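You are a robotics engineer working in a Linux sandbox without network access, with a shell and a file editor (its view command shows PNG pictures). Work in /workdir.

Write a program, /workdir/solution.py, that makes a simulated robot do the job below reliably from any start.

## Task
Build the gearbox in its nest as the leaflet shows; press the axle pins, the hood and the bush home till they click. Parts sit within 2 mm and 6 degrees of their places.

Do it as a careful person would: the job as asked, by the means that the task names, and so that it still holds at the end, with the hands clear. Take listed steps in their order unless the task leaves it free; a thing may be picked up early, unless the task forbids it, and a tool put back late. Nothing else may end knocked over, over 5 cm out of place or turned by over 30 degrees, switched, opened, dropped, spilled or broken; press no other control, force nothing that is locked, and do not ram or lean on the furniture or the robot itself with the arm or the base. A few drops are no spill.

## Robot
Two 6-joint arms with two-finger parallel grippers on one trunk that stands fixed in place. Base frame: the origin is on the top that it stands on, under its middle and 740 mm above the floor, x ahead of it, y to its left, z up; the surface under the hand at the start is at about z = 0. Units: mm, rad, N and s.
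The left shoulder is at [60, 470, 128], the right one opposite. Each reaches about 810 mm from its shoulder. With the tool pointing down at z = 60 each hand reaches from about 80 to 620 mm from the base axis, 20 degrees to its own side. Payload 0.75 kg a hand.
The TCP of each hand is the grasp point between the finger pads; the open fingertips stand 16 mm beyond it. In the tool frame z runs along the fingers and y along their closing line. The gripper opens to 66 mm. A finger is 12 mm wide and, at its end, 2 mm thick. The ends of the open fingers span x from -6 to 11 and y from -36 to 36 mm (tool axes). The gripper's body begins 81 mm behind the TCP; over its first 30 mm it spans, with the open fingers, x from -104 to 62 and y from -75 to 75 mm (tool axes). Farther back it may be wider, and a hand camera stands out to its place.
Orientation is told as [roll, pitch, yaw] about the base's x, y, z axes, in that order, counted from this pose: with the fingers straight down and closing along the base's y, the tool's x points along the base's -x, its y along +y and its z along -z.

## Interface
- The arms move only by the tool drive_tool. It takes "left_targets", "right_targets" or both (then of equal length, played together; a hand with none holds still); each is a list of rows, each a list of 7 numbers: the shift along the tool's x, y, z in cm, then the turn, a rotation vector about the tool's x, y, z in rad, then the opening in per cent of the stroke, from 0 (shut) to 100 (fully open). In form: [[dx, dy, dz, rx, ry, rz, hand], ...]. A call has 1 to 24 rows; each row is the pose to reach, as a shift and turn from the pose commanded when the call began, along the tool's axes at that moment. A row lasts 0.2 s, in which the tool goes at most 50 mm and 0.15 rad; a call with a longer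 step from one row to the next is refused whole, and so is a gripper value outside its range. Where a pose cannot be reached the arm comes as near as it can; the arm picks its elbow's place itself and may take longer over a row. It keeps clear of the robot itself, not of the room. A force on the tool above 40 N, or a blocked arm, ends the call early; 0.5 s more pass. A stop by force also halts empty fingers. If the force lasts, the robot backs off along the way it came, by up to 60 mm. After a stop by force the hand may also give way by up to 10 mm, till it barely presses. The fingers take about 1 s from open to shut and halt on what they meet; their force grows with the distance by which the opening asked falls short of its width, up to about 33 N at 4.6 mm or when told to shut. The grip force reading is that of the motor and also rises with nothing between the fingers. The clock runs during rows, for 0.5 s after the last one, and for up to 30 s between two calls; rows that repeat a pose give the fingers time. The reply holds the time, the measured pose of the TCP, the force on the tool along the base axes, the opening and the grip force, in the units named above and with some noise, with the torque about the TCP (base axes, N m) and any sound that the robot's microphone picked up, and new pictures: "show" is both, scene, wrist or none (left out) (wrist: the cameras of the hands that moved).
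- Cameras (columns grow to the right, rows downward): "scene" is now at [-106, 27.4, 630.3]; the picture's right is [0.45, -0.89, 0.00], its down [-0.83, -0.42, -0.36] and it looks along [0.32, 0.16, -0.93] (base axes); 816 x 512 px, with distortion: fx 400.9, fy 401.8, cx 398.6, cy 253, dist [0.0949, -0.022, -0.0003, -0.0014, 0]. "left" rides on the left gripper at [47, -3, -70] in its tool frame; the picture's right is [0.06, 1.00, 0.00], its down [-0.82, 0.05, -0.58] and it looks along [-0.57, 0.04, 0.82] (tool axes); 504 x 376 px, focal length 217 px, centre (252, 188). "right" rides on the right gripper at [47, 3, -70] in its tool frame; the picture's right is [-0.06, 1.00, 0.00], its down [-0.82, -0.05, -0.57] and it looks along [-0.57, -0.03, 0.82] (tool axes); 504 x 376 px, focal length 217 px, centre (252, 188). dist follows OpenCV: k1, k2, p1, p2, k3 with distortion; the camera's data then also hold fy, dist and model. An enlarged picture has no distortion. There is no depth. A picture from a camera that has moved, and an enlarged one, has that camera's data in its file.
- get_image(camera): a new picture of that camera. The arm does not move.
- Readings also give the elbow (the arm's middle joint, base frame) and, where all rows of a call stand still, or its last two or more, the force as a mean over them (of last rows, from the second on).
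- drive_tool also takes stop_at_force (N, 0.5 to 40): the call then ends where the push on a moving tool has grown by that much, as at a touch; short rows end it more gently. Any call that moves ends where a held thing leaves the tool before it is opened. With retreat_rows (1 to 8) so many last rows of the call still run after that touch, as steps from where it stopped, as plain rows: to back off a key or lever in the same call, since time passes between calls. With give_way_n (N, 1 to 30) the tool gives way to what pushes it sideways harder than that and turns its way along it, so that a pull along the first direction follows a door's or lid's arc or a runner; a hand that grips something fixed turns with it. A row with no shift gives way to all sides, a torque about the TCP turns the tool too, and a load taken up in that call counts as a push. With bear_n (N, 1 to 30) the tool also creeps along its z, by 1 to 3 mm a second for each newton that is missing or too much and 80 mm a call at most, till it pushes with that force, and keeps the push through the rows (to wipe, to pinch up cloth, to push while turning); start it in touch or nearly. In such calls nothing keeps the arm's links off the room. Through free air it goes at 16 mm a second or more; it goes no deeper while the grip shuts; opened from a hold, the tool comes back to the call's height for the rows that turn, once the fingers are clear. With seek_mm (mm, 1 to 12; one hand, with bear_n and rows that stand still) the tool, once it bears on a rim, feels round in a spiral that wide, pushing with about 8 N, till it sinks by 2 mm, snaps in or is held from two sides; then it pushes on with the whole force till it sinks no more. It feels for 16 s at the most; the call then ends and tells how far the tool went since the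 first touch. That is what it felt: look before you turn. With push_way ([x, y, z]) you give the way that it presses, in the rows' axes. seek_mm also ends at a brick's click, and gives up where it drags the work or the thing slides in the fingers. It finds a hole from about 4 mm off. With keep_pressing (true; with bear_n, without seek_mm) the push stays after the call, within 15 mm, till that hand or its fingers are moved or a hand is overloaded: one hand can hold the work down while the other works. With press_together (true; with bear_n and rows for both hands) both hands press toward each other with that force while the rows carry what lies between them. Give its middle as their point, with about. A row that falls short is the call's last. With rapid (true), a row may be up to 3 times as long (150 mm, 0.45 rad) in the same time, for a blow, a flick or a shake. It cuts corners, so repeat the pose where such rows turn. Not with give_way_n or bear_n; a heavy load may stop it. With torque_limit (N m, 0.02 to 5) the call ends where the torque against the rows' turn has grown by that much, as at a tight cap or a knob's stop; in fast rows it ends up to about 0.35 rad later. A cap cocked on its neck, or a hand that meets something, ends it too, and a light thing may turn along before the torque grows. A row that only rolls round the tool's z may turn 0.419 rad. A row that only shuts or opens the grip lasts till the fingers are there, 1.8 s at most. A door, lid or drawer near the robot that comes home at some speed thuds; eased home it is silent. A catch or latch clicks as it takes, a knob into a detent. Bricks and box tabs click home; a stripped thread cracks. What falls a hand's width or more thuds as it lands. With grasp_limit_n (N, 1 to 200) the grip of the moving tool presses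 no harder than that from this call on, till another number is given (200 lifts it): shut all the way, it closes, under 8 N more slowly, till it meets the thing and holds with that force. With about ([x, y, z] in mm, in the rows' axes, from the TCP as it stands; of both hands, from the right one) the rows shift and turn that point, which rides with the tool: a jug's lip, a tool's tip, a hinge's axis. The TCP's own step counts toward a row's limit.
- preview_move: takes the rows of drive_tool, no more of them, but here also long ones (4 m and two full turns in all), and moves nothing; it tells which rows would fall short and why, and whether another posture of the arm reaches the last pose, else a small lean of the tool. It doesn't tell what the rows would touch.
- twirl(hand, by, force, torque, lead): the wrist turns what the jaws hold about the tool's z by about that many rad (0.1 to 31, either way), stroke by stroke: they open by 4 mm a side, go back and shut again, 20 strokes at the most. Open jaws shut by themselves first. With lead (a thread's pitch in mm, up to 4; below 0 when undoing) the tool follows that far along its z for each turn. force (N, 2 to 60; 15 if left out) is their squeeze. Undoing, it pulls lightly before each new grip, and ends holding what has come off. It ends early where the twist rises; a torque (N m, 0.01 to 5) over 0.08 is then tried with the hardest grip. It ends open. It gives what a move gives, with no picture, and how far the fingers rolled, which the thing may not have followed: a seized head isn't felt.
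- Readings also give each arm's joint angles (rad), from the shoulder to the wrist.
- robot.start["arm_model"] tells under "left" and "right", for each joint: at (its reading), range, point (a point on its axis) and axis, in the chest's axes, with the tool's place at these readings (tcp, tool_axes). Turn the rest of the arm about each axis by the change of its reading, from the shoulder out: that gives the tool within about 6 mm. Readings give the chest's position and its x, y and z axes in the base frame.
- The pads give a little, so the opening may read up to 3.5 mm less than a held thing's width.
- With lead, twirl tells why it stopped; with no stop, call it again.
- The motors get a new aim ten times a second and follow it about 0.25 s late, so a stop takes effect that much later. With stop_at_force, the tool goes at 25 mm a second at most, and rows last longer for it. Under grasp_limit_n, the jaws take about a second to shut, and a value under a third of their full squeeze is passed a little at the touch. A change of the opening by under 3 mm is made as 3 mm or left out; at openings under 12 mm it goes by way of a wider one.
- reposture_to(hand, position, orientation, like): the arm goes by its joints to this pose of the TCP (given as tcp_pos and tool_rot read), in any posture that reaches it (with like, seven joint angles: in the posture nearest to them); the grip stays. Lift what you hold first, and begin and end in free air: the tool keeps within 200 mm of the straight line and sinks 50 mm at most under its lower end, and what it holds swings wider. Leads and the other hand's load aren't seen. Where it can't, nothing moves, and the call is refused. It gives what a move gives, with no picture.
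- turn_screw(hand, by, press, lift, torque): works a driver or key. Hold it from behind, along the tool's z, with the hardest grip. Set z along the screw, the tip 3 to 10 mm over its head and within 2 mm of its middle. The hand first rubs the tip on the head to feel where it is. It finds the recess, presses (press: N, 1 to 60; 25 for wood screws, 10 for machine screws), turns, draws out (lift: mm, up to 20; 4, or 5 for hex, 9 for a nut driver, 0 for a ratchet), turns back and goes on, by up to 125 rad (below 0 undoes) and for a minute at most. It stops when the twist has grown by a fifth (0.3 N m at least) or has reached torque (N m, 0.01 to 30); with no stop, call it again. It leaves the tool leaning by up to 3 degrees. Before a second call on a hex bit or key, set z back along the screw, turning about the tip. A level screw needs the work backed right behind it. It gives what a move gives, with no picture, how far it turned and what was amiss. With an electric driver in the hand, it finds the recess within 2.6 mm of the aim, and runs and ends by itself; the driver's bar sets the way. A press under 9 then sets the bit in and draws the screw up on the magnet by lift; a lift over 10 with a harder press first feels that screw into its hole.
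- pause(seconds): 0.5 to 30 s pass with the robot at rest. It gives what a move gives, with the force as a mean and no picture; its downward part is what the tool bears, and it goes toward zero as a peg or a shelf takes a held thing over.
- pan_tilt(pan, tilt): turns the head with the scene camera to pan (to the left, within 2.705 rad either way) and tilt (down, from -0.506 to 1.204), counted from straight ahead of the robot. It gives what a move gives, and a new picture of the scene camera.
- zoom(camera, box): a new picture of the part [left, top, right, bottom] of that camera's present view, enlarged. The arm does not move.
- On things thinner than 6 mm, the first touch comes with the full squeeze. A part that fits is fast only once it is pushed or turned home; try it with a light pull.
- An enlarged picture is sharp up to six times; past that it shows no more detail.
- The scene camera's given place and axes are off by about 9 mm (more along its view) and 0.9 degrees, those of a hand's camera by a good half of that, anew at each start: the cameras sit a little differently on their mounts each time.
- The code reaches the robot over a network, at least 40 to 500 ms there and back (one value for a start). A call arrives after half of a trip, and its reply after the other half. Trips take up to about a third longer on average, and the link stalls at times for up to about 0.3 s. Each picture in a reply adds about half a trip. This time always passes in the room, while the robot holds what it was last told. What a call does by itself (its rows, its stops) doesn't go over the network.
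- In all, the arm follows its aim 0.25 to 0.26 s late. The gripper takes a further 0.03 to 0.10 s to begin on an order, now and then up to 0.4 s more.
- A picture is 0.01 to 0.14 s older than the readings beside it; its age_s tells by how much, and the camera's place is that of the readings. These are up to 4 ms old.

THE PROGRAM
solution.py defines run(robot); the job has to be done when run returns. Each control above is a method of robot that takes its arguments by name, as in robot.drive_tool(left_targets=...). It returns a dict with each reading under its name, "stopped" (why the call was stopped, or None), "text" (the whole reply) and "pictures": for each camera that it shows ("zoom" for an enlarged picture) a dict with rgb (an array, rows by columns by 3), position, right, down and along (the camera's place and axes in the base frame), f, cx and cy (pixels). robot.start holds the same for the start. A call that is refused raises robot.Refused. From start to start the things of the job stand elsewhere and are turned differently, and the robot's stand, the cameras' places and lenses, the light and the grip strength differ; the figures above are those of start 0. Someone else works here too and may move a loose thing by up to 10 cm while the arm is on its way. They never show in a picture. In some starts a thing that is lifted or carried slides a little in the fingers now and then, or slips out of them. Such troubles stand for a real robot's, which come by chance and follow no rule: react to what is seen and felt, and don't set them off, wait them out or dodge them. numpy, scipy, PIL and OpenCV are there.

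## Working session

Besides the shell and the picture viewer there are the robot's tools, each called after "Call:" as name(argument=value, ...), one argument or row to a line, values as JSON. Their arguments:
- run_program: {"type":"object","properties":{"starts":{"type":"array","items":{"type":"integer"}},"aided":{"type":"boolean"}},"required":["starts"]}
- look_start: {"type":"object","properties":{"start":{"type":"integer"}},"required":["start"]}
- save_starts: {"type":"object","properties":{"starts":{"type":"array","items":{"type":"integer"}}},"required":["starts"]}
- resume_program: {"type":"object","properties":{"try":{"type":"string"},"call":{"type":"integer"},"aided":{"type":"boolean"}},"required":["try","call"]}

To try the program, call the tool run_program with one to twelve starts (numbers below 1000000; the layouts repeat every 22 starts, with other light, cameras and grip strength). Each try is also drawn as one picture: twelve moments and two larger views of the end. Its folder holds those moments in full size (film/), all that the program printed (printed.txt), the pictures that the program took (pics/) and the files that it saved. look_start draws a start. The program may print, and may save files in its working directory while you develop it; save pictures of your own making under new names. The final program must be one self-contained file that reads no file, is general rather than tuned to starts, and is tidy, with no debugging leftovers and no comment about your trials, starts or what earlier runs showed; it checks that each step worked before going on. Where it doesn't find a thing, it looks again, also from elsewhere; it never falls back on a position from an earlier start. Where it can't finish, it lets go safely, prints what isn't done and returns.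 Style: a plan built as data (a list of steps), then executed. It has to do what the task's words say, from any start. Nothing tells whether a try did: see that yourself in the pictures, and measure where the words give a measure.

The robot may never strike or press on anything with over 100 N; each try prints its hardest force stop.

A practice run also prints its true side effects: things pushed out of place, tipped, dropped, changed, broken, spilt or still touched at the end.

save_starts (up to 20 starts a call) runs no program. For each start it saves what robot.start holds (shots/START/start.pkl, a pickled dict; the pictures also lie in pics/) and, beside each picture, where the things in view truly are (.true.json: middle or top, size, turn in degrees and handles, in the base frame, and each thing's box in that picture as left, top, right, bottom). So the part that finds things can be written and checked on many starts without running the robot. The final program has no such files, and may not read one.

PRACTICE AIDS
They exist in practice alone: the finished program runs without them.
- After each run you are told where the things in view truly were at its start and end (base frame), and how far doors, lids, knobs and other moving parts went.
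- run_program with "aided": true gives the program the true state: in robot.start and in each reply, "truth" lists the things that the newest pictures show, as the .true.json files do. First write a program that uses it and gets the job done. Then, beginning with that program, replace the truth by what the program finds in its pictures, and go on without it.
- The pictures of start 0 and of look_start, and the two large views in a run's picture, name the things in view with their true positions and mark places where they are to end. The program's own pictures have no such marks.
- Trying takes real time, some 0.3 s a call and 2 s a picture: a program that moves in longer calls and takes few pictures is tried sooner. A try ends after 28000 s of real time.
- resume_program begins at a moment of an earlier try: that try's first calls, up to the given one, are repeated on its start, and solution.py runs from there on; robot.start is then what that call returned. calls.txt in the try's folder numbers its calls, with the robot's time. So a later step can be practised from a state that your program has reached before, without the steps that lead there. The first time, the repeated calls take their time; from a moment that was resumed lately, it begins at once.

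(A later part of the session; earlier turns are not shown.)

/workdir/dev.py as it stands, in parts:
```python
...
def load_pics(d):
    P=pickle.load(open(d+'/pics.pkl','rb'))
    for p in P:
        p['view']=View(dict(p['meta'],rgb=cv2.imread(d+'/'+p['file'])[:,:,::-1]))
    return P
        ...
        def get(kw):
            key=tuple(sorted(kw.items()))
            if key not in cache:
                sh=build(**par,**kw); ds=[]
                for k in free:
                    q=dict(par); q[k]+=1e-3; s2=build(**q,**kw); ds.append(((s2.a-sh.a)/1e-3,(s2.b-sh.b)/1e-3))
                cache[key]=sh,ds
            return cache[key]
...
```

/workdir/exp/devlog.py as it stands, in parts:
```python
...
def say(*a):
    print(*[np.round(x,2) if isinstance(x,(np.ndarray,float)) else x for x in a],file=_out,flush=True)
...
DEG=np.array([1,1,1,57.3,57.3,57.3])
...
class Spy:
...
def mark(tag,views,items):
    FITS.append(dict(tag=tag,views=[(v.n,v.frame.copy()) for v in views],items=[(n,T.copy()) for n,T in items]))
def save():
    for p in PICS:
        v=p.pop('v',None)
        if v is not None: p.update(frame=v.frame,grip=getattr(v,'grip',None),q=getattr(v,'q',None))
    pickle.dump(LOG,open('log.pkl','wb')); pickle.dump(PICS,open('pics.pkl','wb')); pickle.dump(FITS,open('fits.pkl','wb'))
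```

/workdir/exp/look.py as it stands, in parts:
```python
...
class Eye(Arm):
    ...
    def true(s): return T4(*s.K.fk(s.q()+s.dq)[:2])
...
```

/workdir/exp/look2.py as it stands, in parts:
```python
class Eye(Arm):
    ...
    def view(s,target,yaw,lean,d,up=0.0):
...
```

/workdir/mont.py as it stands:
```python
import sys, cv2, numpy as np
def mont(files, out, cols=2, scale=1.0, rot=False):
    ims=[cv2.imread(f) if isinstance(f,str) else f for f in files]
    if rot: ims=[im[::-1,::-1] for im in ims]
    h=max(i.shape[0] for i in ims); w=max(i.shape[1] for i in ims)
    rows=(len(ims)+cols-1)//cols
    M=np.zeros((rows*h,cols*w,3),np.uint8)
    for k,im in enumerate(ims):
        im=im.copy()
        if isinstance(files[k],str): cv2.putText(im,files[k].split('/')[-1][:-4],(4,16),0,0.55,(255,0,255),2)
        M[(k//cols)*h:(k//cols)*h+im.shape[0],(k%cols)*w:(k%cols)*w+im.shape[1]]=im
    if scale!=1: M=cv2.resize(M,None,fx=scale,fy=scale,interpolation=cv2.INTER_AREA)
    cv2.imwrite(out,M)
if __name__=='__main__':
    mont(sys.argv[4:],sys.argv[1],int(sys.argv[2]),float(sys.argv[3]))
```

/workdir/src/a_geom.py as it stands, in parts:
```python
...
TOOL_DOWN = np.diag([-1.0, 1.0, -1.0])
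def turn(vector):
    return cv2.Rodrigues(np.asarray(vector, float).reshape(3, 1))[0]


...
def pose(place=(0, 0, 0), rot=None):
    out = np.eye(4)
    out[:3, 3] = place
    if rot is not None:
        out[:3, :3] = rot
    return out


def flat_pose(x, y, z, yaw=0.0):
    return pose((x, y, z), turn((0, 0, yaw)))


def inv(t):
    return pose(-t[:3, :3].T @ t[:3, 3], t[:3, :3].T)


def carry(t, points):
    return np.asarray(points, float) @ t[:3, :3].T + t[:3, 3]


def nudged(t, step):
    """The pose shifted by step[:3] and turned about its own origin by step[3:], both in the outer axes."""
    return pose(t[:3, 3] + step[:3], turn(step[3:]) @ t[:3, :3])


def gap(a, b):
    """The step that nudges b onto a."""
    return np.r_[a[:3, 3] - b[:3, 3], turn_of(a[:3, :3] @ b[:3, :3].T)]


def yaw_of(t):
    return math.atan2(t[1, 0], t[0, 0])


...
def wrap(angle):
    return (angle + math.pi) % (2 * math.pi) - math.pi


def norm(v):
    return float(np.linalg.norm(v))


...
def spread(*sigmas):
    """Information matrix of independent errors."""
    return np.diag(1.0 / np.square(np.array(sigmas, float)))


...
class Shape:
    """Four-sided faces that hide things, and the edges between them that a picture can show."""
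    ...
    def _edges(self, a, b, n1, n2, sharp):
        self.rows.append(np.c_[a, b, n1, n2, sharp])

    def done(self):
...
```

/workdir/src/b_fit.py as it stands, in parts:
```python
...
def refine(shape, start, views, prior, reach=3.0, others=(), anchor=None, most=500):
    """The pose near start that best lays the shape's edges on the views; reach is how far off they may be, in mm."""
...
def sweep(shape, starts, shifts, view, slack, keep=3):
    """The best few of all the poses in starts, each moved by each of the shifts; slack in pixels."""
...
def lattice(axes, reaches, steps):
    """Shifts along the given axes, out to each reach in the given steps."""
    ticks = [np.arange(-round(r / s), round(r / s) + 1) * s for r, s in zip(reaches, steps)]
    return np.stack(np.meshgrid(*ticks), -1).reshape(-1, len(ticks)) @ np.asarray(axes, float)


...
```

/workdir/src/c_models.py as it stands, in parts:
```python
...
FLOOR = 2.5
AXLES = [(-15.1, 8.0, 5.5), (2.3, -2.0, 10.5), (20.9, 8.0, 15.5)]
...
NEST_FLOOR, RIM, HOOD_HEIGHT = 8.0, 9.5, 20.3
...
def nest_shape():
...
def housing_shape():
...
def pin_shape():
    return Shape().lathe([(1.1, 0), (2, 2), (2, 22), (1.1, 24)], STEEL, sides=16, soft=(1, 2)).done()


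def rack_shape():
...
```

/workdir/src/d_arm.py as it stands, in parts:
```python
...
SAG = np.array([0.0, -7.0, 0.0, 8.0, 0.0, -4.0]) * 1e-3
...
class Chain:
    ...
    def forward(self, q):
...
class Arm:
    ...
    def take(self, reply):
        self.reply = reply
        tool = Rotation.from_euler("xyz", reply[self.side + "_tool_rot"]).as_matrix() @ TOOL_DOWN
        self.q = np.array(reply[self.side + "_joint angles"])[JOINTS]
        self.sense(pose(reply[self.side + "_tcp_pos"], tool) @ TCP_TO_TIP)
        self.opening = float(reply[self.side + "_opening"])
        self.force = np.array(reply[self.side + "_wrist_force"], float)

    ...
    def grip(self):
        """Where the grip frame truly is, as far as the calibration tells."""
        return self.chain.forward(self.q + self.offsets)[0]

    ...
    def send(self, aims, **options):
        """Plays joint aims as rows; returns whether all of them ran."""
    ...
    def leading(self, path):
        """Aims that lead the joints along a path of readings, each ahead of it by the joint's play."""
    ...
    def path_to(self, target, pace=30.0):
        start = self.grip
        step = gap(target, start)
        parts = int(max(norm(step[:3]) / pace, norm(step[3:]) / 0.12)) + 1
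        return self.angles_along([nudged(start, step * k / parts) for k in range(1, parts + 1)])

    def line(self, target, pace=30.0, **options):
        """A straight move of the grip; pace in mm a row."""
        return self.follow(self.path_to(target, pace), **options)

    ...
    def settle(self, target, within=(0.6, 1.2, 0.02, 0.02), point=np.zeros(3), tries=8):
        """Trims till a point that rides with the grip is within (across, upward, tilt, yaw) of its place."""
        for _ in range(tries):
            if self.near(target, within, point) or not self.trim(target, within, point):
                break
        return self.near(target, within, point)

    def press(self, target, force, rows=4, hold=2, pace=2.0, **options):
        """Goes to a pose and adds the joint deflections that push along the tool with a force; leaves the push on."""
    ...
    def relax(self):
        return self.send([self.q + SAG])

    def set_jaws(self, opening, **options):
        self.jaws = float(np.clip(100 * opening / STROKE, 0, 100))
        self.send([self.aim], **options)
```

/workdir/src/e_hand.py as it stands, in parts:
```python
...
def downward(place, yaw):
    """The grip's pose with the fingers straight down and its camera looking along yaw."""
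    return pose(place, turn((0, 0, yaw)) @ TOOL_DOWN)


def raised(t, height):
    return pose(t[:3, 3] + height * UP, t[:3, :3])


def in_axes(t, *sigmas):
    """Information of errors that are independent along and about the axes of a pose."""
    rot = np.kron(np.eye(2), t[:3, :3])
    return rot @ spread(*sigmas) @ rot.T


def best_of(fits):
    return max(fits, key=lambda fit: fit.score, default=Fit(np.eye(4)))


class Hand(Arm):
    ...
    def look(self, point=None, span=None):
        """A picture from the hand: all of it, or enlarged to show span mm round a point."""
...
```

View /workdir/v/a.png

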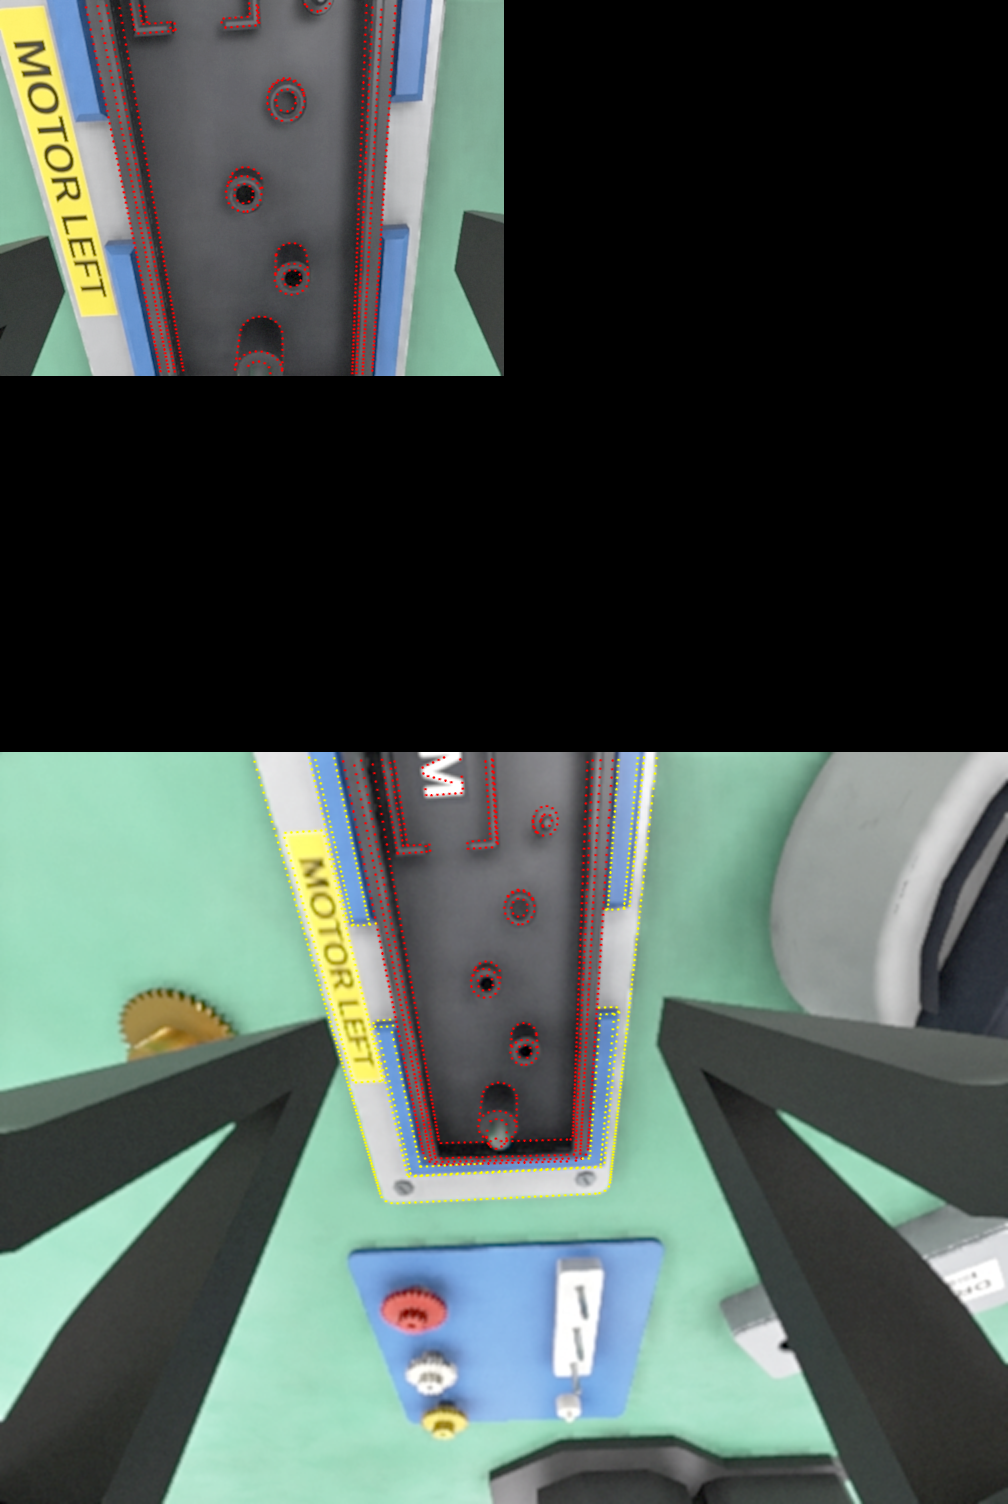

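```bash
cd /workdir && cat > /tmp/a.py <<'E'
from dev import *
for s in range(22):
    T=json.load(open(f'shots/{s}/pics/000_scene.true.json'))
    T=T if isinstance(T,list) else T['things']
    if s==0: print(T[0])
    b=[t for t in T if t['name']=='gear parts board'][0]
    B=flat_pose(*b['centre'][:2],0,np.radians(b['yaw']))
    print(s,np.round(b['centre']),b['yaw'],[(t['name'][:4],*np.round(carry(inv(B),t['centre'])).astype(int).tolist()) for t in T if t['name'].split()[0] in('axle','white','red','yellow')])
E
./r /tmp/a.py
```

```text
{'name': 'gear housing', 'centre': [14.0, -171.0, 20.0], 'size': [132.0, 58.0, 29.0], 'yaw': 179.0, 'tilt': 0, 'foot_top_z': [5.0, 34.0], 'box': [531, 341, 606, 449]}
0 [ 75. 200.   9.] 90.0 [('whit', 0, -45, 18), ('yell', 60, -45, 18), ('red ', -60, -45, 18)]
1 [125. 208.   9.] 87.0 [('whit', -1, -45, 18), ('yell', 59, -45, 18), ('red ', -61, -45, 18)]
2 [186. 254.   9.] 116.0 [('whit', -1, -45, 18), ('yell', 59, -45, 18), ('red ', -60, -44, 18)]
3 [134. 237.   9.] 89.0 [('whit', 1, -45, 18), ('yell', 61, -45, 18), ('red ', -59, -46, 18)]
4 [122. 219.   9.] 82.0 [('whit', 0, -45, 18), ('yell', 60, -45, 18), ('red ', -59, -45, 18)]
5 [246. 183.   9.] 90.0 [('whit', 1, -45, 18), ('yell', 61, -45, 18), ('red ', -59, -46, 18), ('axle', -70, 34, 17), ('axle', -35, 35, 17), ('axle', 0, 35, 17)]
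6 [213. 161.   9.] 101.0 [('whit', 0, -45, 18), ('yell', 61, -44, 18), ('red ', -60, -45, 18)]
7 [128. 177.   9.] 116.0 [('whit', -1, -45, 18), ('yell', 59, -45, 18), ('red ', -61, -45, 18)]
8 [230. 252.   9.] 69.0 [('whit', 0, -45, 18), ('yell', 60, -44, 18), ('red ', -60, -45, 18)]
9 [124. 224.   9.] 88.0 [('whit', 0, -45, 18), ('yell', 60, -45, 18), ('red ', -60, -45, 18)]
10 [152. 262.   9.] 116.0 [('whit', 0, -44, 18), ('yell', 59, -45, 18), ('red ', -60, -45, 18)]
11 [185. 289.   9.] 68.0 [('whit', 0, -45, 18), ('yell', 59, -45, 18), ('red ', -60, -46, 18)]
12 [207. 285.   9.] 99.0 [('whit', 0, -45, 18), ('yell', 60, -44, 18), ('red ', -60, -45, 18), ('axle', 0, 36, 17)]
13 [171. 256.   9.] 79.0 [('whit', 0, -45, 18), ('yell', 60, -45, 18), ('red ', -60, -44, 18)]
14 [ 56. 235.   9.] 72.0 [('whit', 0, -45, 18), ('yell', 60, -45, 18), ('red ', -60, -46, 18), ('axle', -1, 34, 17)]
15 [240. 246.   9.] 73.0 [('whit', 0, -45, 18), ('yell', 60, -45, 18), ('red ', -60, -44, 18)]
16 [112. 226.   9.] 86.0 [('whit', -1, -45, 18), ('yell', 59, -45, 18), ('red ', -60, -44, 18)]
17 [126. 268.   9.] 82.0 [('whit', 0, -45, 18), ('yell', 61, -45, 18), ('red ', -59, -46, 18)]
18 [181. 287.   9.] 79.0 [('whit', 1, -45, 18), ('yell', 61, -45, 18), ('red ', -59, -45, 18)]
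19 [192. 288.   9.] 104.0 [('whit', 0, -45, 18), ('yell', 60, -45, 18), ('red ', -60, -46, 18)]
20 [103. 231.   9.] 97.0 [('whit', 1, -44, 18), ('yell', 60, -45, 18), ('red ', -60, -45, 18)]
21 [147. 173.   9.] 60.0 [('whit', 0, -45, 18), ('yell', 60, -45, 18), ('red ', -60, -45, 18)]
```

```bash
cd /workdir && cat >> exp/devlog.py <<'E'
def dump_state(job,tag):
    robot=job.robot
    for o in [job,*job.hands]: o.robot=None
    for h in job.hands: h.whole.memo={}
    pickle.dump(job,open(f'state_{tag}.pkl','wb'))
    for o in [job,*job.hands]: o.robot=robot
    say('== checkpoint',tag,'call',robot.n,'clock',job.hands[0].reply['clock'],job.hands[1].reply['clock'])
E
cat > exp/e7.py <<'E'
def merged(items):
    out=Shape()
    for sh,T in items:
        R=T[:3,:3]
        out.quads.append(carry(T,sh.quads)); out.colours+=list(sh.colours)
        out._edges(carry(T,sh.a),carry(T,sh.b),sh.n1@R.T,sh.n2@R.T,sh.sharp)
    return out.done()
SH=dict(nest=nest_shape(),housing=housing_shape(),pin=pin_shape(),rack=rack_shape())
SH['fullrack']=merged([(SH['rack'],np.eye(4))]+[(SH['pin'],pose((x,0,0))) for x in(-35,0,35)])
SH['assembly']=merged([(SH['housing'],np.eye(4)),(SH['nest'],pose((0,0,-NEST_FLOOR)))])
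def spot(hand,name,guess,reach,span,tilt=0.02,yaws=(0,),dz=(0,),point=None,others=()):
    shape=SH[name]; view=hand.look(); views=[view]
    scale=view.f/norm(guess[:3,3]-view.frame[:3,3])
    prior=spread(20,20,8,tilt,tilt,0.1)
    if reach>3:
        slack=max(2,min(5,reach*scale/8)); st=slack/scale*0.6
        c=sweep(shape,[nudged(guess,np.r_[0,0,z,0,0,a]) for a in yaws for z in dz],lattice(np.eye(3)[:2],(reach,reach),(st,st)),view,slack,4)
        fit=best_of(refine(shape,T,views,prior,max(2,2*slack/scale),others) for T in c)
    else: fit=refine(shape,guess,views,prior,reach,others)
    if span:
        views.append(hand.look(carry(fit.pose,shape.middle if point is None else point),span))
        fit=refine(shape,fit.pose,views,prior,1.5,others)
    say('spot',name,fit.score,fit.count,gap(fit.pose,guess)*DEG); mark('spot',views,[(name,fit.pose)])
    return fit,views
def run(robot):
  now=robot.start; robot=Spy(robot); robot.start=pickle.load(open('/workdir/shots/3/start.pkl','rb'))
  try:
    R,L=Hand(robot,'right'),Hand(robot,'left')
    cal=pickle.load(open('/workdir/runs/014_start3/cal.pkl','rb'))
    for h,k in((R,'R'),(L,'L')):
        h.offsets,h.mount,h.nominal,h.play=cal[k]; h.take(now); h.aim=h.q+SAG
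    H=raised(cal['nest'],NEST_FLOOR)
    rack=flat_pose(99,202,5,np.radians(89))
    for k,x in enumerate((-35,0,35)):
        L.jaws=25
        yaw=-np.pi/2
        if k==0:
            L.line(downward(rack[:3,3]+[0,0,75],yaw))
            rack=spot(L,'fullrack',rack,15,70,yaws=(-.05,0,.05))[0].pose
        pin=rack@pose((x,0,0)); G=lambda:downward(pin[:3,3]+[0,0,16.5],yaw)
        L.line(raised(G(),40)); L.line(raised(G(),12),pace=12)
        fit,views=spot(L,'rack',rack,3,50,point=np.array([x,0,12.]),others=[(SH['pin'],rack@pose((u,0,0))) for u in(-35,0,35) if u>=x]); rack=fit.pose
        pin=rack@pose((x,0,0))
        f=refine(SH['pin'],pin,views[1:],spread(.3,.3,.2,.03,.03,.01),1.5,[(SH['rack'],rack)]); say('pin',f.score,f.count,gap(f.pose,pin)*DEG); mark('pin',views,[('pin',f.pose),('rack',rack)])
        L.line(G(),pace=6); say(L.settle(G(),(1,1,.02,.05)),gap(G(),L.grip)*DEG)
        L.set_jaws(0); say('shut',L.opening,L.reply['left_finger_force'],gap(G(),L.grip)*DEG)
        held=inv(L.grip)@pin; held[1,3]=0
        L.line(raised(L.grip,14),pace=4); L.line(raised(L.grip,40)); say('up',L.opening)
        seat=lambda:H@pose((*AXLES[k][:2],FLOOR))
        def target(h): 
            T=raised(seat(),h)@inv(held); return T
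        # symmetric: choose the part's yaw so that the hand looks along the housing
        held=held@pose(rot=turn((0,0,wrap(yaw_of(target(0)@pose(rot=TOOL_DOWN))-(yaw_of(H)-np.pi)))))
        say('yaw',np.degrees(yaw_of(target(0)@pose(rot=TOOL_DOWN))))
        L.line(target(55)); top=AXLES[k][2]-FLOOR
        L.line(target(top+8),pace=15)
        for rep in range(2):
            g=L.grip
            fit,views=spot(L,'assembly',H,3,45,0.01,point=np.array(AXLES[k])+[0,0,8],others=[(SH['pin'],g@held)]); H=fit.pose; g=views[-1].grip
            f=refine(SH['pin'],g@held,views[1:],in_axes(g,1.5,.4,.4,.02,.1,.01),1.5); say('held',f.score,f.count,gap(inv(g)@f.pose,held)*DEG); held=inv(g)@f.pose
            mark('held',views,[('pin',f.pose),('assembly',H)])
            say(L.settle(target(top+2.5),(0.5,1.0,.02,.05),held[:3,3]),gap(raised(seat(),top+2.5),L.grip@held)*DEG)
        L.press(target(0),3); say('pressed',gap(L.grip@held,seat())*DEG,L.force)
        L.look(seat()[:3,3]+[0,0,10],45)
        for F in(8,14,20,26):
            ok=L.press(L.grip,F); say('press',F,ok,gap(L.grip@held,seat())*DEG,L.force,L.opening)
            if 'click' in L.reply['text']: say(L.reply['text'][:300],[k for k in L.reply]); break
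        L.relax(); say('relaxed',gap(L.grip@held,seat())*DEG,L.force)
        L.look(seat()[:3,3]+[0,0,10],45)
        L.set_jaws(14); L.line(raised(L.grip,15),pace=8); L.line(raised(L.grip,35))
        L.look(seat()[:3,3]+[0,0,10],60)
    L.line(downward((300,300,200),-0.6))
  finally: save()
E
./build exp/devlog.py exp/e7.py
```

```text
(no output)
```

Call:
resume_program(
  try="014_start3",
  call=70,
  aided=true,
)

```text
start 3: the program ran to its end; ended at 251 s after 122 calls; force stops 7, the hardest at 55 N; side effects: none; picture: runs/015_start3/film.png
truly, at the start (base frame, mm): gear housing middle [64.0, -153.0, 20.0], turned -16.0 degrees; white gear middle [179.0, 237.0, 18.0], turned 89.0 degrees; yellow gear middle [180.0, 297.0, 18.0], turned 89.0 degrees; red gear middle [179.0, 177.0, 18.0], turned 89.0 degrees; output gear middle [235.0, 41.0, 10.0], turned -130.0 degrees; worm motor middle [265.0, -186.0, 8.0], turned -15.0 degrees; motor driver board middle [179.0, -360.0, 7.0], turned 15.0 degrees; gearbox hood middle [-48.0, 186.0, 10.0], turned 37.0 degrees; output bush middle [306.0, -284.0, 6.0], turned -47.0 degrees; gear parts board middle [134.0, 237.0, 9.0], turned 89.0 degrees; housing parts board middle [100.0, -220.0, 6.0], turned 85.0 degrees
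truly, at the end (base frame, mm): gear housing middle [130.0, 20.0, 23.0], turned 90.0 degrees; white gear middle [180.0, 236.0, 18.0], turned 90.0 degrees; yellow gear middle [180.0, 296.0, 18.0], turned 90.0 degrees; red gear middle [181.0, 176.0, 18.0], turned 90.0 degrees; output gear middle [235.0, 41.0, 10.0], turned -130.0 degrees; worm motor middle [265.0, -186.0, 8.0], turned -15.0 degrees; motor driver board middle [179.0, -360.0, 7.0], turned 15.0 degrees; axle pin middle [122.0, 5.0, 23.0], turned 91.0 degrees; axle pin middle [132.0, 23.0, 23.0], turned 90.0 degrees; axle pin middle [126.0, 28.0, 13.0], turned -12.0 degrees; gearbox hood middle [-48.0, 186.0, 10.0], turned 37.0 degrees; output bush middle [306.0, -284.0, 6.0], turned -47.0 degrees; gear parts board middle [136.0, 235.0, 9.0], turned 90.0 degrees; housing parts board middle [100.0, -220.0, 6.0], turned 85.0 degrees
```

```bash
cd /workdir && cut -c1-330 runs/015_start3/out.txt; tail -3 runs/015_start3/calls.txt; head -3 runs/015_start3/calls.txt; ls runs/015_start3 | wc -l
```

```text
spot fullrack 0.9 355 [-1.46  3.68  0.49  0.37 -0.08  0.7 ]
spot rack 0.94 334 [-0.16 -0.15 -0.28 -0.68 -0.01 -0.11]
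pin 0.91 47 [ 0.01 -0.08  0.03  0.61  0.11  0.  ]
True [-0.18  0.6   0.53 -0.    0.11  0.17]
shut 2.8 32.9 [-0.36  1.11  0.44  0.05  0.11  0.17]
up 2.8
yaw -89.88
spot assembly 0.5 979 [-0.09 -0.58 -0.84  0.23 -0.36 -0.13]
held 0.66 69 [ 0.33  0.02 -0.14  0.24  1.88  0.  ]
False [-0.    0.15  2.76 -0.75 -0.12  0.19]
spot assembly 0.49 922 [ 0.21  0.29  1.17 -0.47  0.92  0.21]
held 0.59 65 [ 0.71 -0.11  0.01  0.31  1.95  0.  ]
True [-0.23 -0.14  0.22 -0.33  0.15 -0.04]
pressed [-0.68  0.34 -0.72  0.04  0.32  0.08] [-0.7 -5.  14.8]
press 8 True [-1.01  0.77 -2.99  0.11  0.57  0.03] [ 0.4 -6.4 22.3] 2.8
press 14 True [ -1.38   4.04 -12.11   1.     0.64   0.16] [ 2.8 -7.3 33.4] 2.8
   ! 34 drive_tool stopped in row 7 (left hand): the force on the tool passed its limit at 49 N (the readings are from after the stop); the commanded pose is now the measured one ["left joints allow a turn about the tool's z of: [2.793, -3.142]", 'stops so far: 1, the hardest at 49 N', 'stopped in row 7 (left hand): the force on
press 20 False [ -0.87   4.45 -11.71   1.01   0.64   0.16] [-0.1 -1.   1.6] 2.8
   ! 35 drive_tool stopped in row 5 (left hand): the force on the tool passed its limit at 55 N (the readings are from after the stop); the commanded pose is now the measured one ["left hand out of reach, approached as far as the arm can: row 5 (row 5: the arm would meet the robot's body; short by 13.0 mm and 0.035 rad)", "left 
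press 26 False [ -0.93   4.23 -11.69   0.88   0.52   0.27] [ 0.4 -1.1  2.6] 2.8
relaxed [ -0.92   4.14 -11.69   0.89   0.52   0.15] [ 0.6 -1.8  2.7]
spot rack 0.83 347 [ 0.6  -1.26  0.71 -1.12  2.41  0.72]
pin 0.51 47 [ 0.    0.11 -0.07 -1.66 -2.66  0.02]
True [-0.16  0.52  0.51  0.05  0.09  0.  ]
shut 2.8 33.2 [-0.33  0.52  0.51  0.1   0.08  0.07]
up 2.8
yaw -89.8
spot assembly 0.51 1000 [ 0.09  0.59 -0.03  0.23  0.14  0.01]
held 0.52 58 [-1.14 -0.16 -0.04 -0.57 -2.85 -0.01]
False [-0.49 -0.19  0.78  0.93 -0.12  0.19]
spot assembly 0.49 920 [ 0.19 -0.26 -0.89 -0.16  0.57  0.12]
held 0.52 56 [ 0.1  -0.02  0.06 -0.33 -0.39 -0.02]
True [ 0.11  0.16 -0.23  0.64  0.12 -0.04]
pressed [-0.91 -1.65  5.12 -0.77  0.09  0.06] [-1.  7. 15.]
press 8 True [-1.29 -0.11 -0.58 -0.08  0.52  0.25] [-0.4 -5.1 19.9] 2.8
   ! 74 drive_tool stopped in row 7 (left hand): the force on the tool passed its limit at 41 N (the readings are from after the stop); the commanded pose is now the measured one ["left joints allow a turn about the tool's z of: [2.793, -3.142]", 'heard: snap', 'stops so far: 3, the hardest at 55 N', 'stopped in row 7 (left hand
press 14 False [-1.1   2.25 -6.    0.43  0.67  0.33] [ 0.6 -1.9  2.6] 2.8
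   ! 75 drive_tool stopped in row 6 (left hand): the force on the tool passed its limit at 48 N (the readings are from after the stop); the commanded pose is now the measured one ["left joints allow a turn about the tool's z of: [2.793, -3.142]", 'stops so far: 4, the hardest at 55 N', 'stopped in row 6 (left hand): the force on
press 20 False [-1.05  2.23 -5.98  0.42  0.32  0.2 ] [-1.   0.1  6.3] 2.8
   ! 76 drive_tool stopped in row 6 (left hand): the force on the tool passed its limit at 52 N (the readings are from after the stop); the commanded pose is now the measured one ["left joints allow a turn about the tool's z of: [2.793, -3.142]", 'stops so far: 5, the hardest at 55 N', 'stopped in row 6 (left hand): the force on
press 26 False [-1.2   2.15 -5.9   0.43  0.67  0.34] [ 1.7 -4.1  2.8] 2.8
relaxed [-1.43  2.06 -5.83  0.43  0.73  0.34] [-1.   5.7 -0.8]
spot rack 0.89 282 [ 0.23 -1.5  -0.58  1.34 -1.54  0.13]
pin 0.87 49 [ 0.09 -0.04  0.03 -0.1  -0.75 -0.01]
True [-0.03 -0.46  0.43 -0.   -0.03  0.14]
shut 2.8 33.3 [-0.33 -0.51  0.38  0.08 -0.17  0.26]
up 2.8
yaw -89.67
spot assembly 0.53 1000 [-0.41 -0.02  0.13  0.19 -0.82 -0.16]
held 0.67 64 [ 0.35 -0.03 -0.03 -0.14  1.65 -0.01]
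True [ 0.03  0.12 -0.54 -0.7  -0.48  0.27]
spot assembly 0.53 995 [ 0.1  -0.24  0.09  0.02  0.01  0.03]
held 0.69 59 [ 0.04  0.02 -0.07 -0.09  0.03  0.01]
False [ 0.38  0.62  2.13 -0.55 -0.71  0.27]
pressed [-0.05 -7.28  9.82 -1.96 -0.24 -0.01] [ -1.  -10.6  17.9]
press 8 True [ 0.2  -7.62  8.82 -2.16 -0.33 -0.28] [ 0.6 -7.1 22.4] 2.8
press 14 True [-0.66 -3.1  -2.31 -0.74 -0.12 -0.37] [ 2.1 -8.8 28.9] 2.8
   ! 114 drive_tool stopped in row 6 (left hand): the force on the tool passed its limit at 49 N (the readings are from after the stop); the commanded pose is now the measured one ["left joints allow a turn about the tool's z of: [2.793, -3.142]", 'stops so far: 6, the hardest at 55 N', 'stopped in row 6 (left hand): the force o
press 20 False [-0.69 -2.56 -1.73 -0.59 -0.26 -0.22] [-0.9  3.6  2.2] 2.8
   ! 115 drive_tool stopped in row 5 (left hand): the force on the tool passed its limit at 49 N (the readings are from after the stop); the commanded pose is now the measured one ["left joints allow a turn about the tool's z of: [2.793, -3.142]", 'stops so far: 7, the hardest at 55 N', 'stopped in row 5 (left hand): the force o
press 26 False [-0.64 -2.59 -1.67 -0.53 -0.43 -0.31] [-0.2  3.   0. ] 2.8
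relaxed [-1.16 -2.43 -1.62 -0.53 -0.26 -0.27] [-0.9  3.4 -1.2]
190 246.9 s drive_tool
191 247.1 s zoom
192 250.6 s drive_tool
1 3.4 s drive_tool
2 7.5 s drive_tool
3 7.7 s get_image
41
```

```bash
cd /workdir && cat > /tmp/a.py <<'E'
from dev import *
P=load_pics('runs/015_start3')
print(len(P),[ (i,p['log']) for i,p in enumerate(P)])
def g(i):
    im=(255*(P[i]['view'].rgb[:,:,::-1]/255.)**0.6).astype(np.uint8); cv2.putText(im,str(i),(5,20),0,.7,(255,0,255),2); return im
mont([g(i) for i in (5,7,9,10,11,12,18,19,20,21,27,28,29,30)],'v/a.png',4,0.8)
E
./r /tmp/a.py
```

```text
31 [(0, 0), (1, 0), (2, 2), (3, 3), (4, 6), (5, 7), (6, 14), (7, 15), (8, 24), (9, 25), (10, 31), (11, 37), (12, 41), (13, 44), (14, 45), (15, 54), (16, 55), (17, 64), (18, 65), (19, 72), (20, 78), (21, 82), (22, 85), (23, 86), (24, 94), (25, 95), (26, 100), (27, 101), (28, 111), (29, 117), (30, 121)]
```

View /workdir/v/a.png

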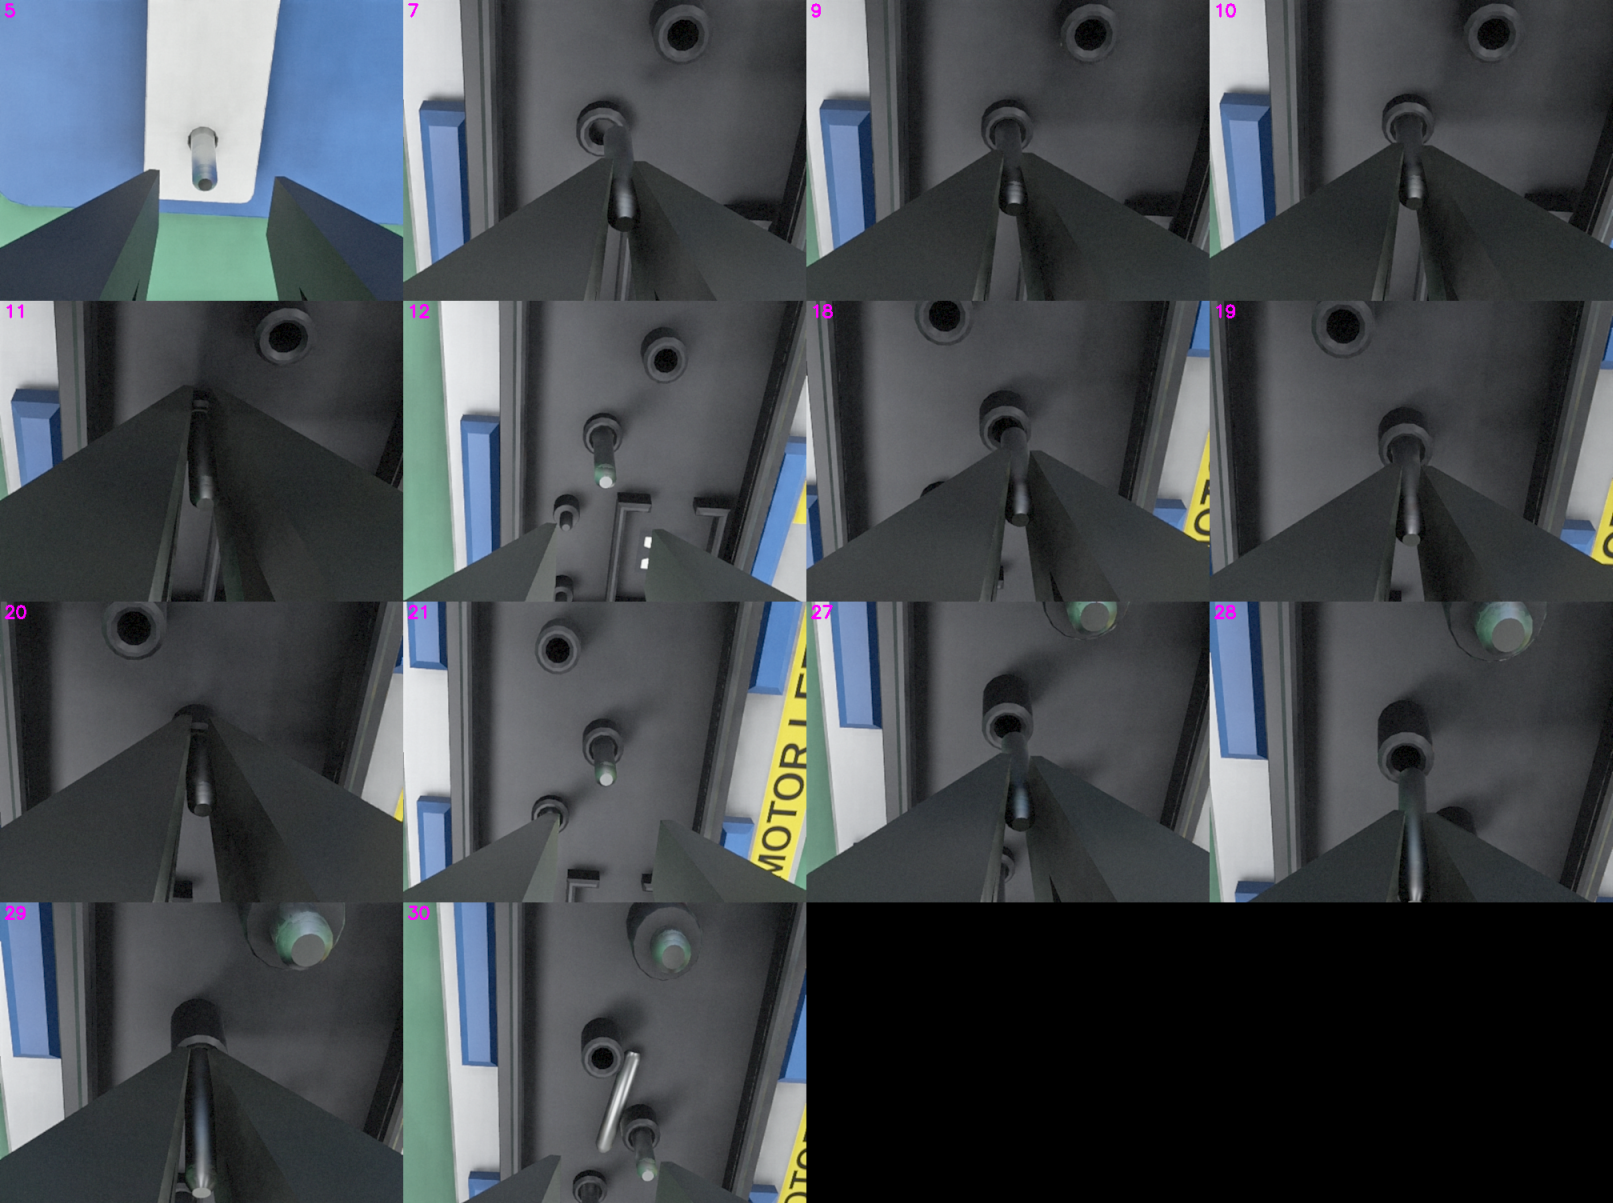

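```bash
cd /workdir && cat > /tmp/a.py <<'E'
from dev import *
L=pickle.load(open('runs/015_start3/log.pkl','rb'))
print([k for k in L[73]['r']])
for i,l in enumerate(L):
    r=l['r']
    if 'heard' in r['text']: print(i+1,r.get('heard'),[x for x in r['text'].split('\n') if 'heard' in x])
for i in list(range(15,37))+list(range(55,78))+list(range(95,114)):
    r=L[i]['r']
    if 'left_tcp_pos' in r:
        rows=L[i]['args']['left_targets']
        print(i+1,len(rows),np.round(r['left_tcp_pos'],1),np.round(np.array(r['left_tool_rot'])*57.3,1),r['left_wrist_force'],r['left_torque'],np.round(np.array(rows[-1][:3])*10,1))
E
./r /tmp/a.py
```

```text
['stopped', 'text', 'clock', 'left_tcp_pos', 'left_tool_rot', 'left_wrist_force', 'left_mean force', 'left_torque', 'left_opening', 'left_finger_force', 'left_joint angles', 'left_elbow', 'right_tcp_pos', 'right_tool_rot', 'right_wrist_force', 'right_mean force', 'right_torque', 'right_opening', 'right_finger_force', 'right_joint angles', 'right_elbow', "left joints allow a turn about the tool's z of", 'chest position', 'chest axes', 'head pan, tilt', 'heard', 'stops so far', 'stopped in row 7 (left hand)']
30 snap ['heard: snap']
74 snap ['heard: snap']
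16 3 [116.6  -3.9  56.7] [ -5.6  -4.2 -85.9] [0.5, -6.4, 2.7] [0.29, -0.03, -0.02] [-1.3  0.9  6.2]
17 3 [116.   -1.3  52.2] [ -5.7  -3.4 -85.9] [-0.5, 5.5, -1.7] [-0.02, -0.1, -0.07] [ 0.3 -0.7  2. ]
18 3 [116.3  -3.2  53.8] [ -5.6  -3.7 -86. ] [-1.8, 3.6, -0.2] [-0.05, -0.05, 0.0] [ 0.2 -0.4  0.5]
19 3 [115.3  -2.2  53.6] [ -5.7  -3.4 -86.1] [-0.6, 4.2, 0.4] [-0.13, -0.07, -0.01] [ 1.2 -0.4  0.9]
20 3 [114.6  -1.6  50.6] [ -5.8  -3.  -85.7] [0.3, -2.5, 0.6] [0.26, -0.03, -0.06] [-0.2  0.1  0.3]
21 3 [114.2  -2.1  50.5] [ -5.6  -3.2 -86.7] [0.4, -2.0, -0.5] [0.08, -0.05, 0.02] [ 0.1 -0.6 -0.2]
22 3 [114.1  -2.1  50.6] [ -5.6  -3.2 -86.1] [-0.4, 1.4, 0.1] [-0.1, -0.03, 0.0] [-0.5  0.2 -0.4]
23 3 [114.9  -2.2  49.5] [ -5.5  -3.3 -86.3] [1.5, -9.4, 0.3] [0.22, -0.03, -0.06] [-0.   0.4 -0.4]
26 3 [115.6  -1.5  52.6] [ -5.1  -5.9 -85.1] [0.5, -2.4, -0.5] [-0.09, -0.09, -0.01] [ 1.3  1.2 -2.3]
27 3 [114.8  -1.1  53.5] [ -5.7  -6.1 -85.5] [-0.2, 0.6, -0.1] [0.16, -0.05, -0.06] [-0.3  0.2 -1.1]
28 3 [115.6  -0.8  54.2] [ -5.8  -6.1 -85.4] [0.9, -5.5, 1.0] [0.24, -0.03, -0.06] [-0.   0.7 -0.2]
29 3 [116.5  -0.8  54.1] [ -5.8  -6.1 -85.4] [-0.8, -2.5, -0.5] [0.12, -0.06, -0.05] [ 0.3  0.1 -0.2]
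30 9 [116.2  -0.6  48.3] [ -6.2  -6.4 -85.2] [-0.7, -5.0, 14.8] [0.31, -0.04, -0.08] [ 9.2  3.3 24.5]
32 7 [116.1  -0.3  46.1] [ -6.4  -6.3 -85.2] [0.4, -6.4, 22.3] [0.37, -0.18, -0.11] [ 7.8  0.3 15.2]
33 7 [115.8   2.4  36.8] [ -6.4  -5.4 -85. ] [2.8, -7.3, 33.4] [0.42, -0.19, -0.21] [ 9.9 -1.1 19. ]
34 8 [116.3   2.8  37.2] [ -6.4  -5.4 -85. ] [-0.1, -1.0, 1.6] [0.35, -0.07, -0.03] [12.5  2.  25.3]
35 7 [116.2   2.7  37.2] [ -6.3  -5.5 -84.9] [0.4, -1.1, 2.6] [0.38, -0.11, -0.06] [50.   3.2 79.6]
36 1 [116.2   2.6  37.2] [ -6.3  -5.5 -85. ] [0.6, -1.8, 2.7] [0.36, -0.07, -0.03] [ 0. -0.  0.]
56 3 [121.8  16.6  59.8] [ -4.7   1.  -86.5] [-1.7, 9.4, -1.7] [-0.23, -0.07, 0.05] [0.4 1.5 5.5]
57 3 [122.6  14.9  57.6] [ -4.7   1.1 -86.6] [-0.6, 1.5, -0.9] [-0.2, -0.1, 0.0] [-0.2  0.7  1.5]
58 3 [122.6  16.6  54.9] [ -4.8   1.3 -86.7] [-1.4, 3.4, -2.4] [-0.37, -0.15, -0.06] [0.  0.5 0.4]
59 3 [122.9  16.5  55.1] [ -4.9   1.1 -86.5] [-1.3, -0.3, -2.1] [-0.31, 0.06, 0.06] [ 0.1  0.2 -0.7]
60 3 [123.3  16.1  54.8] [ -5.1   0.9 -86.3] [1.4, -10.1, 2.2] [0.26, 0.14, 0.03] [-0.2  0.1 -0.5]
61 3 [123.4  16.   54.4] [ -5.2   0.6 -86.5] [1.8, -11.6, 3.2] [0.3, -0.04, -0.06] [-0.5  0.1 -0.3]
62 3 [123.4  16.6  54.8] [ -5.3   0.7 -86.4] [-0.4, -1.5, -1.8] [-0.11, -0.05, 0.02] [-0.4 -0.2 -1.7]
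63 3 [124.4  16.3  56.7] [ -5.    0.5 -86.5] [0.3, -2.8, -1.1] [0.07, 0.12, -0.03] [ 0.1  0.3 -0.9]
66 3 [125.2  16.2  57.1] [ -5.1   0.4 -86.5] [0.3, -4.4, 0.4] [0.22, -0.01, -0.03] [-0.4  0.4  0.1]
67 3 [124.7  17.3  57.4] [ -5.2   0.7 -86.3] [-0.5, 5.6, -2.6] [-0.02, -0.08, -0.01] [ 0.  -0.2 -0.5]
68 3 [124.8  16.   59.8] [ -5.2   0.7 -86.3] [-0.6, 6.3, -3.2] [-0.11, -0.1, -0.01] [-0.2 -0.2  0.4]
69 3 [125.   14.8  58.6] [ -5.3   0.6 -86.3] [-0.9, 2.2, -0.3] [0.01, -0.1, -0.03] [-0.5 -0.1  0.8]
70 3 [124.4  15.1  57. ] [ -5.7   1.  -86.3] [-2.1, 8.0, -2.9] [-0.2, -0.12, 0.0] [-0.4  0.2  0.9]
71 12 [123.9  13.6  51.5] [ -5.9   0.9 -86.2] [-1.0, 7.0, 15.0] [-0.02, -0.15, -0.06] [ 5.7  3.6 28.7]
73 7 [123.8  14.6  45.8] [ -6.3   1.6 -86. ] [-0.4, -5.1, 19.9] [0.11, -0.17, -0.08] [ 4.9 -0.6  9.8]
74 7 [124.1  16.6  40.3] [ -6.4   2.1 -85.9] [0.6, -1.9, 2.6] [0.02, -0.1, -0.06] [ 8.   1.  22.8]
75 7 [123.9  16.7  40.2] [ -6.1   2.1 -86. ] [-1.0, 0.1, 6.3] [0.03, -0.23, -0.06] [30.2  4.4 66.1]
76 7 [124.   16.5  40.4] [ -6.4   2.1 -85.9] [1.7, -4.1, 2.8] [0.2, -0.12, -0.04] [39.6  6.  81.8]
77 1 [123.8  16.4  40.5] [ -6.5   2.1 -85.9] [-1.0, 5.7, -0.8] [-0.08, -0.09, -0.01] [0. 0. 0.]
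96 3 [116.8  36.   64.4] [ -6.3  -3.8 -85.5] [0.5, -2.3, 0.6] [0.1, -0.07, -0.05] [-0.4  0.3  4.8]
97 3 [116.7  36.4  64.3] [ -6.3  -3.7 -85.5] [-1.4, 4.3, -0.3] [-0.21, -0.11, 0.0] [-0.2 -0.9  0.7]
98 3 [116.   35.9  64.2] [ -6.3  -3.8 -85.8] [0.3, -0.9, -1.2] [-0.24, -0.12, 0.02] [ 0.1 -0.5  0.7]
99 3 [115.   35.8  63.5] [ -6.3  -3.6 -85.9] [-2.0, 7.8, -1.6] [-0.22, -0.14, 0.04] [-0.  -0.4  0.3]
102 3 [114.7  36.   61.2] [ -6.4  -3.4 -86. ] [-2.1, 5.7, -1.1] [-0.02, -0.08, 0.03] [-0.4  0.2  0.1]
103 3 [115.8  35.6  61.7] [ -6.6  -3.4 -85.7] [-1.1, 3.0, -1.7] [-0.19, -0.1, 0.04] [ 0.2 -0.1 -0.4]
104 3 [115.1  34.8  63. ] [ -6.5  -3.4 -85.6] [-1.6, 5.7, -2.2] [-0.19, -0.01, 0.02] [-0.6 -0.3 -0.6]
105 3 [114.4  35.7  63.6] [ -6.7  -3.3 -86.1] [0.0, -1.5, 0.1] [0.26, -0.02, -0.01] [-0.2 -0.2 -0.4]
106 3 [115.2  34.8  63.6] [ -6.6  -3.5 -85.8] [-0.3, 0.3, -1.7] [-0.18, -0.04, 0.0] [ 0.1  0.1 -0.6]
107 3 [115.   36.3  61.7] [ -6.6  -3.3 -85.9] [-0.1, -0.8, -1.6] [-0.16, -0.06, -0.01] [-0.1  0.2  0.4]
108 3 [115.1  34.1  62. ] [ -6.6  -3.9 -85.8] [0.1, -2.6, -0.9] [-0.15, -0.09, 0.01] [-0.5  0.1 -0.4]
109 3 [115.1  35.   61. ] [ -6.6  -3.8 -85.8] [0.3, -7.3, -0.3] [0.21, 0.0, -0.09] [ 0.   0.  -0.5]
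110 13 [115.7  30.1  57.5] [ -5.6  -6.2 -85.2] [-1.0, -10.6, 17.9] [0.08, -0.11, -0.09] [ 9.3  3.4 30.8]
112 7 [116.   29.9  56.5] [ -5.5  -6.4 -85.4] [0.6, -7.1, 22.4] [0.35, -0.05, -0.17] [0.2 0.1 3.9]
113 7 [115.2  33.5  45.2] [ -5.6  -5.  -85.5] [2.1, -8.8, 28.9] [0.43, -0.16, -0.15] [ 8.2  0.6 15.7]
114 7 [115.   34.   45.7] [ -5.5  -4.8 -85.4] [-0.9, 3.6, 2.2] [-0.18, -0.07, 0.01] [13.1  0.8 25.3]
```

```bash
cd /workdir && cat > exp/e8.py <<'E'
def run(robot):
  now=robot.start; robot=Spy(robot); robot.start=pickle.load(open('/workdir/shots/3/start.pkl','rb'))
  try:
    R,L=Hand(robot,'right'),Hand(robot,'left')
    cal=pickle.load(open('/workdir/runs/014_start3/cal.pkl','rb'))
    for h,k in((R,'R'),(L,'L')):
        h.offsets,h.mount,h.nominal,h.play=cal[k]; h.take(now); h.aim=h.q+SAG
    rng=np.random.default_rng(0); rec=[]
    L.line(downward((130,100,80),-np.pi/2))
    tip=np.array([0,0,16.])
    for k in range(24):
        T=downward((125+rng.uniform(-10,10),20+rng.uniform(-30,30),62),-np.pi/2)
        L.line(raised(T,14)); L.line(T,pace=7); n=robot.n
        e0=gap(L.grip@pose(tip),T@pose(tip))
        ok=L.settle(T,(0.7,1.6,.03,.05),tip,tries=4); n=robot.n-n
        q0=L.q.copy(); g0=L.grip; m=k%3
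        if m==0: path=L.path_to(raised(g0,-4),2)
        elif m==1:
            J=L.chain.forward(L.q+L.offsets)[1]; path=[q0+np.eye(6)[1]*(-d/J[2,1]) for d in(1.3,2.7,4)]
        else:
            J=L.chain.forward(L.q+L.offsets)[1]; J[:3]+=np.cross(J[3:].T,g0[:3,:3]@tip).T
            dq=np.zeros(6); dq[[1,2]]=np.linalg.lstsq(J[:3,[1,2]],np.array([0,0,-4.]),rcond=None)[0]; path=[q0+dq*f for f in(.33,.67,1)]
        aims,side=L.leading(path); L.send(aims+aims[-1:])
        want=L.chain.forward(path[-1]+L.offsets)[0]
        say(m,'arrive',e0[:3],'trims',n,ok,'dev',gap(L.grip@pose(tip),want@pose(tip))[:3],'dq',np.round((L.q-path[-1])*1e3,1),'plan',np.round((path[-1]-q0)*1e3,1))
    say(L.play*1e3)
  finally: save()
E
./build exp/devlog.py exp/e8.py
```

```text
(no output)
```

Call:
resume_program(
  try="014_start3",
  call=70,
  aided=true,
)

```text
start 3: the program ran to its end; ended at 283 s after 131 calls; force stops 0; side effects: none; picture: runs/016_start3/film.png
truly, at the start (base frame, mm): gear housing middle [64.0, -153.0, 20.0], turned -16.0 degrees; white gear middle [179.0, 237.0, 18.0], turned 89.0 degrees; yellow gear middle [180.0, 297.0, 18.0], turned 89.0 degrees; red gear middle [179.0, 177.0, 18.0], turned 89.0 degrees; output gear middle [235.0, 41.0, 10.0], turned -130.0 degrees; worm motor middle [265.0, -186.0, 8.0], turned -15.0 degrees; motor driver board middle [179.0, -360.0, 7.0], turned 15.0 degrees; gearbox hood middle [-48.0, 186.0, 10.0], turned 37.0 degrees; output bush middle [306.0, -284.0, 6.0], turned -47.0 degrees; gear parts board middle [134.0, 237.0, 9.0], turned 89.0 degrees; housing parts board middle [100.0, -220.0, 6.0], turned 85.0 degrees
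truly, at the end (base frame, mm): gear housing middle [130.0, 20.0, 23.0], turned 90.0 degrees; white gear middle [179.0, 237.0, 18.0], turned 89.0 degrees; yellow gear middle [180.0, 297.0, 18.0], turned 89.0 degrees; red gear middle [179.0, 177.0, 18.0], turned 89.0 degrees; output gear middle [235.0, 41.0, 10.0], turned -130.0 degrees; worm motor middle [265.0, -186.0, 8.0], turned -15.0 degrees; motor driver board middle [179.0, -360.0, 7.0], turned 15.0 degrees; gearbox hood middle [-48.0, 186.0, 10.0], turned 37.0 degrees; output bush middle [306.0, -284.0, 6.0], turned -47.0 degrees; gear parts board middle [134.0, 237.0, 9.0], turned 89.0 degrees; housing parts board middle [100.0, -220.0, 6.0], turned 85.0 degrees; gearbox leaflet middle [-173.0, -152.0, 133.0], turned 88.0 degrees
```

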